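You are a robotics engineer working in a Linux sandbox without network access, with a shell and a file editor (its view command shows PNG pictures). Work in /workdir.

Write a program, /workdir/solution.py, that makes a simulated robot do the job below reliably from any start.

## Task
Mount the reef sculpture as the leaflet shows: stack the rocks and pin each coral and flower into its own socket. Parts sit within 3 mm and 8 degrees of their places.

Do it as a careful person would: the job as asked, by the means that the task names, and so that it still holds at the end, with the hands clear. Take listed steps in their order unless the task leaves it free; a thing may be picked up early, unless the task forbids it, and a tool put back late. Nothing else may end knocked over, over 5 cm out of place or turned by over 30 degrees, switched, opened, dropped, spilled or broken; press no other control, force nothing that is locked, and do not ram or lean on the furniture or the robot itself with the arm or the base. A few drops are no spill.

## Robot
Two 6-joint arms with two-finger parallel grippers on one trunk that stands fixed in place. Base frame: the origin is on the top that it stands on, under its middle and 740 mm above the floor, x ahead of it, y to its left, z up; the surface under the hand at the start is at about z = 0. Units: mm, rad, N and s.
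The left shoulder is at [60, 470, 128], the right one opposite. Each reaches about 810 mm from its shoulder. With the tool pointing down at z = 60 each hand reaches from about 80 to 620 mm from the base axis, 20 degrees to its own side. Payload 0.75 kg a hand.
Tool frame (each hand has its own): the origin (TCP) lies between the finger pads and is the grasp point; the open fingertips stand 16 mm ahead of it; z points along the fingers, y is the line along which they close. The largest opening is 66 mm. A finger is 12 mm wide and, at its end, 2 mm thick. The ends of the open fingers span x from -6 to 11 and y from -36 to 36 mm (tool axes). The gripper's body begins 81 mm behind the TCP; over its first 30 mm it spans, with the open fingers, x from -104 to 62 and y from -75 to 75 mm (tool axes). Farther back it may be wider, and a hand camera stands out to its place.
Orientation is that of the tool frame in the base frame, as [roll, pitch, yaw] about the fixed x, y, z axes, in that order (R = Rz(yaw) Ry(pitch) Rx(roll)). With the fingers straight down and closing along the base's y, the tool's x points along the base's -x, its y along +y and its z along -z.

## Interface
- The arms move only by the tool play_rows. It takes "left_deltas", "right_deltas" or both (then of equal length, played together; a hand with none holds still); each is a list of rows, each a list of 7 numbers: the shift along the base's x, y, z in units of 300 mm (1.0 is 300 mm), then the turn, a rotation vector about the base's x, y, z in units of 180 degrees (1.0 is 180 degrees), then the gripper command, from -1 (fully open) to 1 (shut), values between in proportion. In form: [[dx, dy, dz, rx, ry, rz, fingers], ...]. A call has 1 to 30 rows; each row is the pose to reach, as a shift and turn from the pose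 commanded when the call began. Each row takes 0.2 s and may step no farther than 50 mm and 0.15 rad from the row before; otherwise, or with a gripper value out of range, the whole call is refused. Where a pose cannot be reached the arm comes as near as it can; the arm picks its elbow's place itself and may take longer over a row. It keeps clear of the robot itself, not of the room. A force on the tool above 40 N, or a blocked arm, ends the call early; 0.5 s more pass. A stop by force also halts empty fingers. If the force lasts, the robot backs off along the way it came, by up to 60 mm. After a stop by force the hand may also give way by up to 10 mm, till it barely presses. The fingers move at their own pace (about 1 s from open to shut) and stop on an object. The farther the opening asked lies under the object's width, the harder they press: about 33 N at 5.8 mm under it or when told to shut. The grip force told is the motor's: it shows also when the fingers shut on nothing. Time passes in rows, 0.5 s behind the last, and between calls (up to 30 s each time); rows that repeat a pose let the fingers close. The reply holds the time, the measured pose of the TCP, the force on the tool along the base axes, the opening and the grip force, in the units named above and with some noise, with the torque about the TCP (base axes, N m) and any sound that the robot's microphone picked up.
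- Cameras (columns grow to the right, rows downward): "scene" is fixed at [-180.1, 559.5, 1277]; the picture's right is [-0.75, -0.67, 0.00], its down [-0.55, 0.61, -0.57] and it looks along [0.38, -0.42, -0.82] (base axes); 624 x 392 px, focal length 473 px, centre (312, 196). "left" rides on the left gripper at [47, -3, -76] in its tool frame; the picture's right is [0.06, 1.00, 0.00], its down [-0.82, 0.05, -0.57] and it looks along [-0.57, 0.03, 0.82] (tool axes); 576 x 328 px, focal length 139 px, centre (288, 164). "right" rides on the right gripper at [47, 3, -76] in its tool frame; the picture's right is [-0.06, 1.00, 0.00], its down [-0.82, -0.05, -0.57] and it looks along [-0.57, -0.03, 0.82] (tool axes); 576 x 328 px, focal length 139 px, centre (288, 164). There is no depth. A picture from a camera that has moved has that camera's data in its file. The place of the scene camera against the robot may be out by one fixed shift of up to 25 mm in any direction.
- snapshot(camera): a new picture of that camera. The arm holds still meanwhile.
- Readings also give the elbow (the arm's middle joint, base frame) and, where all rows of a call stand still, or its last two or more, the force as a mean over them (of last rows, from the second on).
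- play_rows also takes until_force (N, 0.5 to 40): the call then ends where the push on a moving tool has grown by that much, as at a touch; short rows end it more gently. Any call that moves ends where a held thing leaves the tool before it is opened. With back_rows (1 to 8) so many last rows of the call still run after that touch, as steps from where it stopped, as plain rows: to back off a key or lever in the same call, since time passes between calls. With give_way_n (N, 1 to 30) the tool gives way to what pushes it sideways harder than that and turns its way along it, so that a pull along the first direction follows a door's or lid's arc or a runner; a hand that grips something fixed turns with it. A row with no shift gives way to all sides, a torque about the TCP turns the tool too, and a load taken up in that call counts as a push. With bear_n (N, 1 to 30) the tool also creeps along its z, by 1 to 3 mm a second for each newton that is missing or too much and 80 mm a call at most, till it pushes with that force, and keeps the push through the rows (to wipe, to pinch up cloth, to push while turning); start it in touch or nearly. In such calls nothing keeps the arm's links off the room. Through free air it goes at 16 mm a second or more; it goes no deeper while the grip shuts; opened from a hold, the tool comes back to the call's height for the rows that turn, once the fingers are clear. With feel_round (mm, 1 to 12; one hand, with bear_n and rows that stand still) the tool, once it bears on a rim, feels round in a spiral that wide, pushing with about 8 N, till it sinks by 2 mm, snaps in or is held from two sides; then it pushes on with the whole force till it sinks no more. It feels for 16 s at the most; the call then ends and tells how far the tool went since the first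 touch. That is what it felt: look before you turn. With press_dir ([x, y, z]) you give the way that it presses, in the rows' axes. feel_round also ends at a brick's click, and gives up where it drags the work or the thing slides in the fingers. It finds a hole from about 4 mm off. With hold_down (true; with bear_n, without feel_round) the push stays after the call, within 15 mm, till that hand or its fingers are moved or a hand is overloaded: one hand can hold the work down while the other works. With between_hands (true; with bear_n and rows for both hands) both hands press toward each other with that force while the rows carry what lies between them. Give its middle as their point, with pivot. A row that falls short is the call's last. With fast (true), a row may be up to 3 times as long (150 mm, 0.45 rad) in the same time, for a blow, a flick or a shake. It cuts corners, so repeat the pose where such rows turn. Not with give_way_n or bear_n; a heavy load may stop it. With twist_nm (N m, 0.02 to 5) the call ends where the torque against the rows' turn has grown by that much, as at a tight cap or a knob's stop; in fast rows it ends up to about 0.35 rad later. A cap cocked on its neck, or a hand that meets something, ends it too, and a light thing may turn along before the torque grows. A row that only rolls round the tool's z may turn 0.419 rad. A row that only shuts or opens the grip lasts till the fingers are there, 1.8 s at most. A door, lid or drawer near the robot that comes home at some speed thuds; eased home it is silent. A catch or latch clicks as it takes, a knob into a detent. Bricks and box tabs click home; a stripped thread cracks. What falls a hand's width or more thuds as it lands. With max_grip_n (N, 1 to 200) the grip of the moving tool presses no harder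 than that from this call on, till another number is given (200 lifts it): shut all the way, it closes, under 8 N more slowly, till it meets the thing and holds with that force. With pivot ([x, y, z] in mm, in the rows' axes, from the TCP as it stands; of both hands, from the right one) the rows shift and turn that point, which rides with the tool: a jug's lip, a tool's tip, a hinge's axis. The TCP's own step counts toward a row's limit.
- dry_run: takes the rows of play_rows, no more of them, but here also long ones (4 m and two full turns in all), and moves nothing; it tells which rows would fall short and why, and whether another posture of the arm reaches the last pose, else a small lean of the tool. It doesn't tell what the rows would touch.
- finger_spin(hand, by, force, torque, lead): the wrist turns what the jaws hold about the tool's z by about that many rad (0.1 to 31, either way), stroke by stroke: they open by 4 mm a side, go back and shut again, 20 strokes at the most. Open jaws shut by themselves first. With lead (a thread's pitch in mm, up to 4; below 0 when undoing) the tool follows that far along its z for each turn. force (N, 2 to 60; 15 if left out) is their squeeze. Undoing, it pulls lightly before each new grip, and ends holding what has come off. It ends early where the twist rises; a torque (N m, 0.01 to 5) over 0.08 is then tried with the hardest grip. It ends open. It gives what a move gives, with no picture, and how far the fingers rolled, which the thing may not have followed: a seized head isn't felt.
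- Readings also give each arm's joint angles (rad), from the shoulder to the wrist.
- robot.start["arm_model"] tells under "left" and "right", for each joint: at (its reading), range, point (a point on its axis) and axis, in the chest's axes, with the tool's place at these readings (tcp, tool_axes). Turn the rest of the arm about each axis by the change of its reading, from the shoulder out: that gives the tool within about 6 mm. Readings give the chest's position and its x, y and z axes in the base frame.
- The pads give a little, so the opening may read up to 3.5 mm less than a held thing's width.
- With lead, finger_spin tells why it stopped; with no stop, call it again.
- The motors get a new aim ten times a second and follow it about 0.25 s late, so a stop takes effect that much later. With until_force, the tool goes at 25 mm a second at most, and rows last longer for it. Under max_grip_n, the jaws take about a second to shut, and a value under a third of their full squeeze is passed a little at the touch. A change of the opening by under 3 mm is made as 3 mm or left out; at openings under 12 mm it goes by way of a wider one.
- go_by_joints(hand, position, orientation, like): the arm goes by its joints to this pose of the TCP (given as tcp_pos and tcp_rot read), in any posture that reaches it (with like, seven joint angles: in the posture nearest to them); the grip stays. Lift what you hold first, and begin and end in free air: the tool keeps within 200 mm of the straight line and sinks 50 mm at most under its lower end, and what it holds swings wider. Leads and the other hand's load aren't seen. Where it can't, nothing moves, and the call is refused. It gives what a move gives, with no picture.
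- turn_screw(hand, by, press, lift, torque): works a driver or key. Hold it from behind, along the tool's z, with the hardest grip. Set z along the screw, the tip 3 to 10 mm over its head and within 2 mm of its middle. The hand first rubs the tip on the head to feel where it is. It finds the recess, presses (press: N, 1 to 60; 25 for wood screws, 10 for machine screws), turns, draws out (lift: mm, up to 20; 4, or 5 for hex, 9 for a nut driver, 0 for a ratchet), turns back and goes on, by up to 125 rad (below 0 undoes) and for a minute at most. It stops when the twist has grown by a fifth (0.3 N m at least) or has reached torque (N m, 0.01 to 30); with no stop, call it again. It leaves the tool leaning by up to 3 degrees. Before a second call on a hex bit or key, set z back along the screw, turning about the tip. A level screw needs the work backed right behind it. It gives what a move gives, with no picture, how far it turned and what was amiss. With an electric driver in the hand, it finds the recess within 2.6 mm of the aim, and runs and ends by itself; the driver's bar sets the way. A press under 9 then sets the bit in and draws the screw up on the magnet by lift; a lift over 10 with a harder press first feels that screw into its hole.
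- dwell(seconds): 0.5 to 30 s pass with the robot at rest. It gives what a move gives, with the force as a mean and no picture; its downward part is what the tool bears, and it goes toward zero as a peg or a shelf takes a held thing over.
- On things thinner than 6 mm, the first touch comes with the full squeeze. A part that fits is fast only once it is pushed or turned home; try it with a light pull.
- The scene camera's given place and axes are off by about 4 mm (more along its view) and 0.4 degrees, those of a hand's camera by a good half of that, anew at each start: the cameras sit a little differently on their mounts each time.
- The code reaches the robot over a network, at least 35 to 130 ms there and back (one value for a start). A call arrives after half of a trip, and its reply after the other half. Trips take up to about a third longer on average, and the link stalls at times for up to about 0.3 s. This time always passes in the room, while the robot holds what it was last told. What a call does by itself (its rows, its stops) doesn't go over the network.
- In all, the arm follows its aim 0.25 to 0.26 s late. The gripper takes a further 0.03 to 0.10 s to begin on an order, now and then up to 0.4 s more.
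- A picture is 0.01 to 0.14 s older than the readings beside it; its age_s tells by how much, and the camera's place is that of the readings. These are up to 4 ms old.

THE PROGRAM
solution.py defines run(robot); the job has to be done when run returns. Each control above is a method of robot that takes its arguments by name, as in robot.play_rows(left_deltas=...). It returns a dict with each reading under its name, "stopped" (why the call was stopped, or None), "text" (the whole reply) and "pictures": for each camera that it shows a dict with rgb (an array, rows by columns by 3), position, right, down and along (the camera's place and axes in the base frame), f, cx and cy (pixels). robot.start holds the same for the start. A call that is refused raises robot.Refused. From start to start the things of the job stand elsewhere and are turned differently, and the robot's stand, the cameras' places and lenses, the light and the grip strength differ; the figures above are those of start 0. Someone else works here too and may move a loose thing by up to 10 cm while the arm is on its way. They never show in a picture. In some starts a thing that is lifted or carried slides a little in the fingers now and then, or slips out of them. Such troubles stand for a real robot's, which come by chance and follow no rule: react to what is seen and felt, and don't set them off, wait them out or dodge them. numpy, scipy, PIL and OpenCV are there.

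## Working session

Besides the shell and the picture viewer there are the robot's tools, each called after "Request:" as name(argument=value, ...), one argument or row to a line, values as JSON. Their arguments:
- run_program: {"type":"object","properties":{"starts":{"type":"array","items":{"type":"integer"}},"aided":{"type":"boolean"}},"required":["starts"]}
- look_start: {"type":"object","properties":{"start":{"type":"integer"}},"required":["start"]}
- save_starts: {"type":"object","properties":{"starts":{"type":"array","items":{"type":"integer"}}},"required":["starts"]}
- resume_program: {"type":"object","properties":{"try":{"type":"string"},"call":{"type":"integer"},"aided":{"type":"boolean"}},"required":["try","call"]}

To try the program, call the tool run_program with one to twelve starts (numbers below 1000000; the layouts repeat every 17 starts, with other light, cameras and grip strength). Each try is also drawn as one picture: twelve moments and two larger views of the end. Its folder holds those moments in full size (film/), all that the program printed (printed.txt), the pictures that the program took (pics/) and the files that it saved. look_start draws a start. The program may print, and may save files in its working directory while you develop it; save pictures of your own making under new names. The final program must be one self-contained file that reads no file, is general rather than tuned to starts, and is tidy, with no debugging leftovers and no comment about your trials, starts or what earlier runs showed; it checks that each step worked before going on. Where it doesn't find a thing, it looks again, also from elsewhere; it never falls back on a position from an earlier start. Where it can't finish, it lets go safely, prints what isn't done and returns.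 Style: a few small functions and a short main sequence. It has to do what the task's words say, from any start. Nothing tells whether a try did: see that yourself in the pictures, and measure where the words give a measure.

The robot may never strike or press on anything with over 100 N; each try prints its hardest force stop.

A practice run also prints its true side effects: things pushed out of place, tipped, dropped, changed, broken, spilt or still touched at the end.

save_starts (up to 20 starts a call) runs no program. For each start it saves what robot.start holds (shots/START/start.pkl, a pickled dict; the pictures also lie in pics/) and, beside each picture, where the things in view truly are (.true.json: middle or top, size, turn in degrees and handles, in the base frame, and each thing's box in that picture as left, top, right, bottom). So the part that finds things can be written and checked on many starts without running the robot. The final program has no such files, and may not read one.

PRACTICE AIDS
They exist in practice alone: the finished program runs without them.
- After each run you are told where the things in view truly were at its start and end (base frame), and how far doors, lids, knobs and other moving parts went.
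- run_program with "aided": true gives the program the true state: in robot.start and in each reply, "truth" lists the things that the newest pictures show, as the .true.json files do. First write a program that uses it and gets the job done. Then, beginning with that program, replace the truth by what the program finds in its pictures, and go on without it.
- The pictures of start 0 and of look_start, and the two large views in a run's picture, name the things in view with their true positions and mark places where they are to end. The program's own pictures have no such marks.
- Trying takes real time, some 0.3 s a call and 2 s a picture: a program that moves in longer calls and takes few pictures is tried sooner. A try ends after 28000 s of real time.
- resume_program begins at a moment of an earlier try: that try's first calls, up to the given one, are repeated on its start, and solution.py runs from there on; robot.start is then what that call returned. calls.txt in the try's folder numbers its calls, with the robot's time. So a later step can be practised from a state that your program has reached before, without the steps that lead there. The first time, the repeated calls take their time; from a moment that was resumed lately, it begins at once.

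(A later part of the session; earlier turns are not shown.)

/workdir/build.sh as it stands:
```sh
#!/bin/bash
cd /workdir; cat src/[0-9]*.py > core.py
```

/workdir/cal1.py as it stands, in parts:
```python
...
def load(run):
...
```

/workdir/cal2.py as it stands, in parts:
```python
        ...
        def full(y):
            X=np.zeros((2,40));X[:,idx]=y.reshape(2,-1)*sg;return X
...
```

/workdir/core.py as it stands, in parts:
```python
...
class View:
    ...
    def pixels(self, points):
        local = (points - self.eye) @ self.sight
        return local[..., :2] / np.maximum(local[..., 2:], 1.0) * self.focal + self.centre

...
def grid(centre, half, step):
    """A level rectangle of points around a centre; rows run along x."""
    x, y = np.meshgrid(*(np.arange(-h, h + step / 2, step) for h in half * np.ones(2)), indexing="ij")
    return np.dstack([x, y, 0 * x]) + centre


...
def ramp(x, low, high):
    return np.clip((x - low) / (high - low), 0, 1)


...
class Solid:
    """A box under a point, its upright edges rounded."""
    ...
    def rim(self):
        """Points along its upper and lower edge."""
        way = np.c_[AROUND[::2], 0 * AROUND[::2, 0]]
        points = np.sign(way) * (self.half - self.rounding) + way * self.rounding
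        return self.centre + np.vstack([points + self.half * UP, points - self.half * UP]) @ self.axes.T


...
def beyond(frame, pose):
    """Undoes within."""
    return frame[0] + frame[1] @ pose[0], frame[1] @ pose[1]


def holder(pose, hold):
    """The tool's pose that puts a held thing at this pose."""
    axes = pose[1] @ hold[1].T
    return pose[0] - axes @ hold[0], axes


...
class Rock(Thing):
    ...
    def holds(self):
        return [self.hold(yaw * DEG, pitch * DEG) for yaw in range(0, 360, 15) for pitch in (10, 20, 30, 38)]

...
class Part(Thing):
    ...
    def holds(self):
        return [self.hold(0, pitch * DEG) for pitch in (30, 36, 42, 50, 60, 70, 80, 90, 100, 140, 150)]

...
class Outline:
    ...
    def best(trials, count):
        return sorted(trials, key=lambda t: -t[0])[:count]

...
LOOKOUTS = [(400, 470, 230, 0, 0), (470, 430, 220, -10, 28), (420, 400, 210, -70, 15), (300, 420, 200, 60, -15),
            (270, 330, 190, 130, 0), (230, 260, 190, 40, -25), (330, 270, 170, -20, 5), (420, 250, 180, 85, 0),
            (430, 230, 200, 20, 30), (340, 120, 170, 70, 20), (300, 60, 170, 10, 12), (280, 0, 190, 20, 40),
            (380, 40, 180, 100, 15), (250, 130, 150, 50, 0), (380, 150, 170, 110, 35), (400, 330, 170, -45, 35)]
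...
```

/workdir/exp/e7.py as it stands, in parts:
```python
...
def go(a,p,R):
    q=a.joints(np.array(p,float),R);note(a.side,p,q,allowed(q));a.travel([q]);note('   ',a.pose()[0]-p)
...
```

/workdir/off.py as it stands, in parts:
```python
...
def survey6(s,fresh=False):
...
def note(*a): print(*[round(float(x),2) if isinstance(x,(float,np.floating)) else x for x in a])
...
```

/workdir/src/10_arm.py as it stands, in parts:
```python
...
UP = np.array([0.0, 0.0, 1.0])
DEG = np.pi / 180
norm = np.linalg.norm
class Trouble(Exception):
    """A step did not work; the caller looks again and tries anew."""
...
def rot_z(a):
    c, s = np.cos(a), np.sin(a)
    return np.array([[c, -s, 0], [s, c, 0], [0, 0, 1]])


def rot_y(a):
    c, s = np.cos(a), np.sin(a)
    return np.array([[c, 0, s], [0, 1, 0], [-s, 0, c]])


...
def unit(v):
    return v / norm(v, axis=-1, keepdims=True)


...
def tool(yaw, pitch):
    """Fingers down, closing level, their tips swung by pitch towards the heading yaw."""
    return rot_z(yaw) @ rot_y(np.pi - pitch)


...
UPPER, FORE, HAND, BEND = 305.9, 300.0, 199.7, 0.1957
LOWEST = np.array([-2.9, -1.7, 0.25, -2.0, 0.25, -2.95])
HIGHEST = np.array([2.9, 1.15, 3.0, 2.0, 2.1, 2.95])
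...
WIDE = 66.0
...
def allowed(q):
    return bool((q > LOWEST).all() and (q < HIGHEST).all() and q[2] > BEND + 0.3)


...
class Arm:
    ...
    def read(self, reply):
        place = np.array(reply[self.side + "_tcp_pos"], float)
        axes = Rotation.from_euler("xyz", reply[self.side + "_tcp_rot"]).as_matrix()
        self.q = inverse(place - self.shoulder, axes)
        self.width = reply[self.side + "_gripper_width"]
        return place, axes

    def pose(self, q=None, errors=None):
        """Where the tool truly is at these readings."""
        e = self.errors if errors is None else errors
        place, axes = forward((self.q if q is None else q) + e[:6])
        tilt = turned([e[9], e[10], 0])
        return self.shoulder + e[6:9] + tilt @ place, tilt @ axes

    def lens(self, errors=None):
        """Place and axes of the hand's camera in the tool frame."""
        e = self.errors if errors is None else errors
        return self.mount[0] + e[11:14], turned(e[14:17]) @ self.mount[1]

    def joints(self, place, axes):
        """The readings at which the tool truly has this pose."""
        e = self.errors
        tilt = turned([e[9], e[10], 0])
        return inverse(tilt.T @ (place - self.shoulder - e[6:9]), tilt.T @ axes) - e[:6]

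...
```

View /workdir/v/a.png

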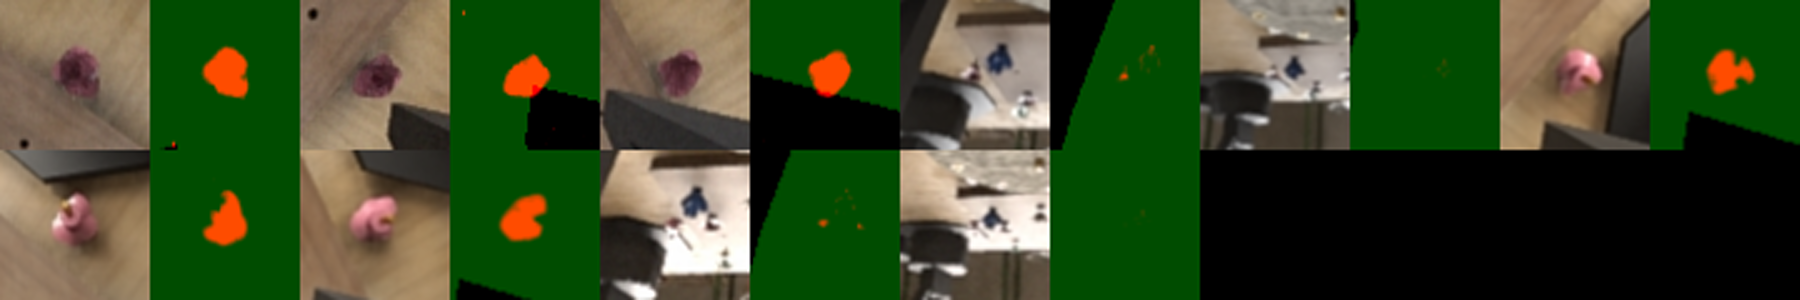

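```bash
cd /workdir; export OMP_NUM_THREADS=1 OPENBLAS_NUM_THREADS=1; cat > src/60_plan.py <<'E'
# ---------------------------------------------------------------- keeping clear

# Balls that fill the hand, in the tool frame: x, y, z and radius.  Finger balls are for a shut gripper.
FINGER_BALLS = np.array([(1 + x * (5.5 + 0.34 * d), side * y, 16 - d, 0.03 * d) for d in (0, 5, 10, 16, 23, 32, 46, 65)
                         for x in (-1, 0, 1) for y in (0.01 + 0.07 * d, 2 + 0.41 * d) for side in (-1, 1)])
BODY_BALLS = np.array([(x, y, -84, 16) for x in (-7, 7) for y in range(-66, 67, 22)] + [
    (52, 0, -82, 15), (30, 0, -85, 10), (-85, -10, -116, 30), (-85, 10, -116, 30), (-50, 0, -125, 18),
    (0, 0, -120, 34), (0, 0, -160, 48), (0, 0, -200, 50)])
ENOUGH = 7.0


def hand_balls(opening, carried=()):
    """The hand at this opening, with points (tool frame) of what it carries."""
    fingers = FINGER_BALLS + np.sign(FINGER_BALLS) * [0, opening / 2, 0, 0]
    return np.vstack([fingers, BODY_BALLS, *[np.c_[points, np.zeros(len(points))] for points in carried]])


def clearance(arm, stations, balls, solids, enough=ENOUGH):
    """The least gap between the solids and the hand or forearm, at each of these readings."""
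    points = []
    for q in stations:
        place, axes = arm.pose(q)
        forearm = (rot_z(q[0] + arm.errors[0]) @ rot_y(q[1] + q[2]))[:, 2]
        points.append(place + np.vstack([balls[:, :3] @ axes.T, -HAND * axes[:, 2] - np.outer([60, 120, 180], forearm)]))
    points, radii = np.array(points), np.r_[balls[:, 3], 45, 45, 45]
    gaps = np.full(len(points), enough)
    for solid in solids:
        near = solid.gap(points[:, 0]) < 430
        if near.any():
            gaps[near] = np.minimum(gaps[near], (solid.gap(points[near]) - radii).min(1))
    return gaps


def strain(q):
    """How awkward a posture is, on the scale of a clearance."""
    return 3 * ramp(q[2], 0.8, 0.5) + 2 * ramp(q[4], 0.5, 0.25) + 0.6 * abs(q[3]) + 0.25 * abs(q[5]) - 0.4 * q[2]


def rate(arm, poses, balls, solids, rise=35.0):
    """How good each pose of the tool is, to be come to from above."""
    scores = np.full(len(poses), -np.inf)
    stations = {k: arm.joints(*pose) for k, pose in enumerate(poses) if pose[1][2, 2] < -0.3}
    stations = {k: q for k, q in stations.items() if allowed(q) and allowed(arm.joints(poses[k][0] + rise * UP, poses[k][1]))}
    if stations:
        for (k, q), gap in zip(stations.items(), clearance(arm, stations.values(), balls, solids)):
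            if gap > 0.3:
                scores[k] = gap - max(3 - gap, 0) - strain(q) - 15 * abs(poses[k][1][2, 1])
    return scores


def route(scene, arm, goal):
    """Readings that lead to the goal over everything on the table."""
    held = arm.held
    carried = [(s.rim() - held.place) @ held.axes @ arm.hold[1].T + arm.hold[0] for s in held.solids()] if held else []
    balls, solids = hand_balls(max(arm.width, arm.opening), carried), scene.solids()
    ends = clearance(arm, [arm.q, goal], balls, solids, 20.0)

    def raised(q, rise):
        place, axes = arm.pose(q)
        high = arm.joints(place + rise * UP, axes)
        stretch = max(BEND + 0.35 - high[2], 0)
        return np.clip(high + [0, -stretch / 2, stretch, 0, 0, 0], LOWEST + 0.01, HIGHEST - 0.01)

    def free(a, b, least):
        count = int(max(norm(arm.pose(a)[0] - arm.pose(b)[0]), 250 * abs(a - b).max()) / 12) + 2
        return clearance(arm, np.linspace(a, b, count), balls, solids, 20.0).min() >= least

    if free(arm.q, goal, 18):
        return [goal]
    hub = arm.joints([290, 250 * arm.sign, 280], tool(-0.7 * arm.sign, 0))
    for via in ([], [hub]):
        for up, down in sorted(product((20, 60, 100, 150, 210), repeat=2), key=sum):
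            over = [raised(arm.q, up), *via, raised(goal, down)]
            if (all(free(a, b, 18) for a, b in zip(over, over[1:]))
                    and free(arm.q, over[0], min(ends[0], 6) - 3) and free(over[-1], goal, min(ends[1], 6) - 3)):
                return over + [goal]
    raise Trouble(f"the {arm.side} arm finds no free way")


# ---------------------------------------------------------------- choosing grips

OPEN_BY, RELEASE_BY = 14.0, 9.0    # how much wider than a thing the fingers are before and after they hold it


def best_of(scores, choices):
    k = int(np.argmax(scores))
    return scores[k], choices[k]


def plan_pick(scene, arm, thing, hold, pose):
    """Score and pose (turned about its axis, if it is round) in which to take a thing."""
    turns = [(pose[0], pose[1] @ rot_z(turn)) for turn in thing.turns]
    balls = hand_balls(min(thing.width + OPEN_BY, WIDE))
    return best_of(rate(arm, [holder(p, hold) for p in turns], balls, scene.solids(thing)), turns)


def plan_seat(scene, arm, thing, hold, seat):
    """Score, turn about the seat's axis and the height above the seat at which to let go."""
    place, axes = seat.pose
    lean = np.degrees(np.arctan2(-hold[1][0, 2], -hold[1][2, 2]))
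    part = isinstance(thing, Part)
    if part and not 15 < lean < 66:
        return -np.inf, None
    ways = list(product(thing.turns, (0.0, 3.0, 6.0) if part else (0.0,)))
    poses = [holder((place + short * UP, axes @ rot_z(turn)), hold) for turn, short in ways]
    scores = rate(arm, poses, hand_balls(min(thing.width + RELEASE_BY, WIDE)), scene.solids(thing), 45.0)
    return best_of(scores - [0.5 * short for _, short in ways] - 0.06 * abs(lean - 38) * part, ways)


def resting_places(scene, part, seat):
    """Poses on the table, with their scores, from which a part can go straight into its seat."""
    solids = scene.solids(part)[1:]
    spots = grid([260, 0, 12], (160, 500), 20).reshape(-1, 3)
    room = np.min([solid.gap(spots) for solid in solids], 0)
    spots = sorted(spots[room > 42], key=lambda spot: abs(spot[1]) + 0.3 * abs(spot[0] - 150))
    chosen = []
    for spot in spots:
        if len(chosen) < 9 and all(norm(spot - other) > 55 for other in chosen):
            chosen.append(spot)
    tilted = [rot_z(yaw * DEG) @ rot_y(part.rest_tilt * DEG) for yaw in range(0, 360, 20)]
    rests = [((spot - 22 * axes[:, 2]) * [1, 1, 0] + 2.5 * UP, axes) for spot in chosen for axes in tilted]
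    scores = np.full(len(rests), -np.inf)
    for arm, hold in product(scene.arms, part.holds()[:5]):
        onward = plan_seat(scene, arm, part, hold, seat)[0]
        if onward > -np.inf:
            poses = [holder(rest, hold) for rest in rests]
            scores = np.maximum(scores, np.minimum(onward, rate(arm, poses, hand_balls(part.width + OPEN_BY), scene.solids(part))))
    return [(scores[k], rests[k]) for k in np.argsort(-scores)[:60] if scores[k] > -np.inf]


def plan_lay(scene, arm, part, hold, rests):
    """Score, pose in which to let go of a part and the pose in which it then rests."""
    ways, scores = [], []
    for (score, rest), tilt in product(rests, (part.rest_tilt, 80, 100)):
        axes = rest[1] @ rot_y((tilt - part.rest_tilt) * DEG)
        head = (rest[0] + part.grip * rest[1][:, 2]) * [1, 1, 0] + (part.width / 2 + 2) * UP
        ways.append(((head - part.grip * axes[:, 2], axes) if tilt > part.rest_tilt else rest, rest))
        scores.append(score - 0.03 * (tilt - part.rest_tilt))
    if not ways:
        return -np.inf, None
    laying = rate(arm, [holder(pose, hold) for pose, _ in ways], hand_balls(part.width + OPEN_BY), scene.solids(part))
    return best_of(np.minimum(laying, scores) + 0.2 * np.maximum(laying, scores) - 1, ways)


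def plan_grip(scene, thing, seat):
    """The arm, hold and pose in which to take a thing: for its seat, or else for laying it down better."""
    picks = [(*plan_pick(scene, arm, thing, hold, thing.pose), arm, hold) for arm in scene.arms for hold in thing.holds()]
    picks = [pick for pick in picks if pick[0] > -np.inf]
    if not picks:
        raise Trouble(f"the {thing.name} cannot be gripped where it is")
    onward = [plan_seat(scene, arm, thing, hold, seat)[0] for _, _, arm, hold in picks]
    if isinstance(thing, Part) and max(min(a, pick[0]) for a, pick in zip(onward, picks)) < 3:
        rests = resting_places(scene, thing, seat)
        onward = [max(a, plan_lay(scene, arm, thing, hold, rests)[0] - 2) for a, (_, _, arm, hold) in zip(onward, picks)]
    score, (_, pose, arm, hold) = best_of([min(a, pick[0]) + 0.3 * max(a, pick[0]) for a, pick in zip(onward, picks)], picks)
    note("grip", thing.name, arm.side, "score", score, "pick", _, "hold", np.degrees(np.arctan2(-hold[1][0, 2], -hold[1][2, 2])))  #D
    if score == -np.inf:
        raise Trouble(f"no grip brings the {thing.name} to its place")
    return arm, hold, pose


def plan_looks(scene, arm, point, count):
    """Readings for close pictures of a point from sides that differ."""
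    poses = [(point - axes @ [28, 0, depth], axes) for depth in (55, 85) for yaw in range(0, 360, 20)
             for axes in [tool(yaw * DEG, pitch * DEG) for pitch in (-35, -10, 15, 40)]]
    stations = [q for q in (arm.joints(*pose) for pose in poses) if allowed(q)]
    if not stations:
        return []
    solids = scene.solids()
    stations = np.array(stations)[clearance(arm, stations, hand_balls(WIDE), solids, 20.0) > 15]
    eyes = np.array([beyond(arm.pose(q), arm.lens())[0] for q in stations]).reshape(-1, 3)
    lines = np.linspace(point, eyes, 30)[1:]
    hidden = np.any([(s.gap(lines) < 2).any(0) for s in solids if s.gap(point) > 4], 0)
    stations, eyes = stations[~hidden], eyes[~hidden]
    chosen, apart, last = [], np.full(len(stations), 0.9), arm.q
    while len(chosen) < count and len(stations) and apart.max() > 0.25:
        k = np.argmax(apart - 0.12 * abs(stations - last).max(1) - 0.05 * np.array([strain(q) for q in stations])
                      - norm(eyes - point, axis=1) / 400)
        apart = np.minimum(apart, norm(unit(eyes - point) - unit(eyes[k] - point), axis=1))
        chosen.append(last := stations[k])
    return chosen


E
./build.sh; cat > t3.py <<'E'
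# design of the lookouts (for the left arm; mirrored for the right)
from off import *
S=pickle.load(open('v/scene7.pkl','rb'));arm=S.arms[0];arm.errors=np.zeros(17);arm.width=66
arms,V,T=survey6(7);v=V[0]
solids=S.furniture+[Solid([340,0,85],np.eye(3),(900,900),100),Solid([350,0,142],np.eye(3),(130,190),100,100)]
ax=rot_y(-60*DEG);solids+=[Solid([600,0,125],ax,(160,330),170)]
P=grid([370,0,20],(350,590),35).reshape(-1,3)
P=P[(np.min([s.gap(P-5*UP) for s in S.furniture[1:]],0)>16)&~((P[:,0]>535)&(abs(P[:,1]+30)<190))&(P[:,1]>-10)]
C=[(x,y,z,yaw,pitch) for x in range(100,640,40) for y in range(0,600,40) for z in (170,200,230) for yaw in range(-150,151,30) for pitch in (-20,0,20,40)]
Q=[arm.joints(np.array(c[:3],float),tool(-c[3]*DEG,c[4]*DEG)) for c in C]
k=[i for i,q in enumerate(Q) if allowed(q) and .7<q[2]<2.7 and .45<q[4]<1.95 and abs(q[3])<1.3 and abs(q[5])<2.3 and q[1]>-1.2]
C=[C[i] for i in k];Q=np.array(Q)[k]
g=np.concatenate([clearance(arm,Q[i:i+2000],hand_balls(66),solids,40.) for i in range(0,len(Q),2000)])
C=[c for c,x in zip(C,g) if x>30];Q=Q[g>30];print(len(C),len(P))
clear=cv2.erode(v.clear,np.ones((31,31)),borderValue=0)
def cover(q):
    v.eye,v.sight=beyond(arm.pose(q),arm.lens());out=0
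    for PP in (P,P*[1,-1,1]):
        px=np.rint(v.pixels(PP)).astype(int);ok=(px>=0).all(1)&(px[:,0]<576)&(px[:,1]<328);ok[ok]=clear[px[ok,1],px[ok,0]]>0
        d=norm(PP-v.eye,axis=1);el=(v.eye[2]-20)/d
        out=out+ok*ramp(d,400,280)*ramp(el,.5,.65)
    return out
M=np.array([cover(q) for q in Q])
fixed=[(300,60,190,10,12),(280,0,200,20,40),(230,260,190,40,-25)]
sel=[];tot=sum(cover(arm.joints(np.array(c[:3],float),tool(-c[3]*DEG,c[4]*DEG))) for c in fixed)
f=lambda t:(np.exp(-t*.7)).sum(-1)
N=19
def near(i): return (abs(Q-Q[i]).max(1)<.45)
for it in range(4):
    for j in range(N):
        if len(sel)>j: tot=tot-M[sel[j]]
        cost=f(tot+M)
        for jj,i in enumerate(sel):
            if jj!=j: cost[near(i)]+=1e3
        b=cost.argmin();tot=tot+M[b]
        if len(sel)>j: sel[j]=b
        else: sel.append(b)
    print(f(tot),tot.min(),np.percentile(tot,[2,10,50]))
old=sum(cover(arm.joints(np.array(c[:3],float),tool(-c[3]*DEG,c[4]*DEG))) for c in LOOKOUTS);print('old',np.percentile(old,[0,2,10,50]))
print(P[np.argsort(tot)[:8]],np.sort(tot)[:8])
A=[(300,470,260,0,0)]+fixed+[C[i] for i in sel];q=np.array([arm.joints(np.array(c[:3],float),tool(-c[3]*DEG,c[4]*DEG)) for c in A])
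D=np.array([[max(norm(np.subtract(a[:3],b[:3]))/40,abs(x-y).max()/.135) for b,y in zip(A,q)] for a,x in zip(A,q)])
rng=np.random.default_rng(0);best=None
for t in range(30):
    o=[0]+list(rng.permutation(len(A)-1)+1)+[0];imp=True
    while imp:
        imp=False
        for i in range(1,len(o)-2):
            for j in range(i+1,len(o)-1):
                if D[o[i-1],o[j]]+D[o[i],o[j+1]]<D[o[i-1],o[i]]+D[o[j],o[j+1]]-1e-9: o[i:j+1]=o[i:j+1][::-1];imp=True
    L=sum(D[a,b] for a,b in zip(o,o[1:]))
    if best is None or L<best[0]: best=L,o
print(best[0],[A[i] for i in best[1][1:-1]]);o=best[1]
print([round(clearance(arm,np.linspace(q[a],q[b],25),hand_balls(66),solids,40.).min()) for a,b in zip(o,o[1:])]);print(q[o].std(0),q[o].min(0),q[o].max(0))
E
time python3 t3.py
```

```text
12601 313
18.00161061882732 1.6495927059736526 [2.23 3.02 4.52]
17.976839300266533 1.6495927059736526 [2.14 3.01 4.6 ]
17.976839300266533 1.6495927059736526 [2.14 3.01 4.6 ]
17.976839300266533 1.6495927059736526 [2.14 3.01 4.6 ]
old [0.   0.   0.06 2.35]
[[720. 425.  20.]
 [ 20. 320.  20.]
 [720. 180.  20.]
 [720. 600.  20.]
 [ 20. 600.  20.]
 [720. 460.  20.]
 [ 20.  75.  20.]
 [720. 495.  20.]] [1.65 1.69 1.71 1.8  1.9  1.92 2.11 2.21]
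137.31691708253683 [(340, 280, 170, 30, -20), (230, 260, 190, 40, -25), (180, 160, 170, 0, -20), (180, 40, 170, 0, -20), (300, 60, 190, 10, 12), (280, 0, 200, 20, 40), (180, 200, 170, -60, -20), (260, 360, 170, -90, -20), (220, 560, 170, -150, -20), (540, 400, 170, -60, -20), (500, 200, 170, 0, 0), (540, 240, 170, 30, 20), (620, 440, 170, 0, 40), (220, 440, 170, 120, -20), (180, 160, 170, -150, -20), (540, 280, 170, 120, -20), (580, 520, 170, 90, 0), (540, 360, 170, 150, -20), (460, 440, 170, 120, -20), (220, 520, 170, 90, 0), (460, 440, 170, 90, -20), (500, 360, 170, 60, -20)]
[40, 40, 40, 38, 11, 29, 9, 40, 40, 40, 24, 37, 7, 36, 36, 23, 18, 40, 40, 40, 40, 40, 40]
[0.54 0.42 0.48 0.27 0.29 1.31] [-1.35 -0.68  0.83 -0.35  0.62 -1.88] [0.89 0.63 2.39 0.65 1.84 2.22]
real	0m11.220s
user	0m10.256s
sys	0m0.948s
```

```bash
cd /workdir; export OMP_NUM_THREADS=1 OPENBLAS_NUM_THREADS=1; python3 - <<'E'
s=open('t3.py').read()
s=s.replace("fixed=[(300,60,190,10,12),(280,0,200,20,40),(230,260,190,40,-25)]","fixed=[(300,60,190,10,12),(280,0,200,20,40),(470,430,200,-10,28),(270,330,170,130,15),(430,230,190,20,30),(340,120,180,70,25),(380,40,190,100,15),(380,150,190,110,35),(400,330,170,-45,35),(330,450,170,-70,30)]").replace("N=19","N=14")
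s=s.replace("rng=np.random","D+=np.array([[1000*(clearance(arm,np.linspace(a,b,20),hand_balls(66),solids,40.).min()<22) for b in q] for a in q])\nrng=np.random")
open('t3.py','w').write(s)
E
time python3 t3.py
```

```text
12601 313
21.162562558744227 1.0546355294940233 [1.55 2.61 4.61]
20.840793091157995 1.0546355294940233 [1.8  2.75 4.54]
20.840793091157995 1.0546355294940233 [1.8  2.75 4.54]
20.840793091157995 1.0546355294940233 [1.8  2.75 4.54]
old [0.   0.   0.06 2.35]
[[720. 180.  20.]
 [ 20. 600.  20.]
 [650. 180.  20.]
 [720. 215.  20.]
 [ 55. 600.  20.]
 [685. 180.  20.]
 [720. 460.  20.]
 [720. 320.  20.]] [1.05 1.2  1.43 1.53 1.54 1.58 1.77 1.86]
2131.91495651082 [(180, 200, 170, 30, -20), (180, 160, 170, 0, -20), (140, 200, 170, -30, -20), (260, 240, 170, -90, -20), (330, 450, 170, -70, 30), (400, 330, 170, -45, 35), (280, 0, 200, 20, 40), (300, 60, 190, 10, 12), (430, 230, 190, 20, 30), (340, 120, 180, 70, 25), (380, 40, 190, 100, 15), (380, 150, 190, 110, 35), (270, 330, 170, 130, 15), (220, 360, 170, 150, -20), (220, 480, 170, 120, -20), (220, 480, 170, 90, -20), (460, 440, 170, 90, -20), (460, 440, 170, 120, -20), (540, 360, 170, 150, -20), (580, 440, 170, 90, -20), (620, 400, 200, 30, 20), (620, 400, 200, 0, 20), (540, 400, 170, -60, -20), (470, 430, 200, -10, 28)]
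[40, 40, 40, 32, 40, 40, 22, 29, 30, 21, 21, 29, 30, 40, 33, 33, 40, 40, 40, 34, 26, 30, 30, 40, 40]
[0.39 0.39 0.46 0.33 0.24 1.29] [-1.34 -0.76  0.82 -0.62  0.85 -2.15] [0.   0.66 2.43 0.65 1.77 2.22]
real	0m8.926s
user	0m8.104s
sys	0m0.820s
```

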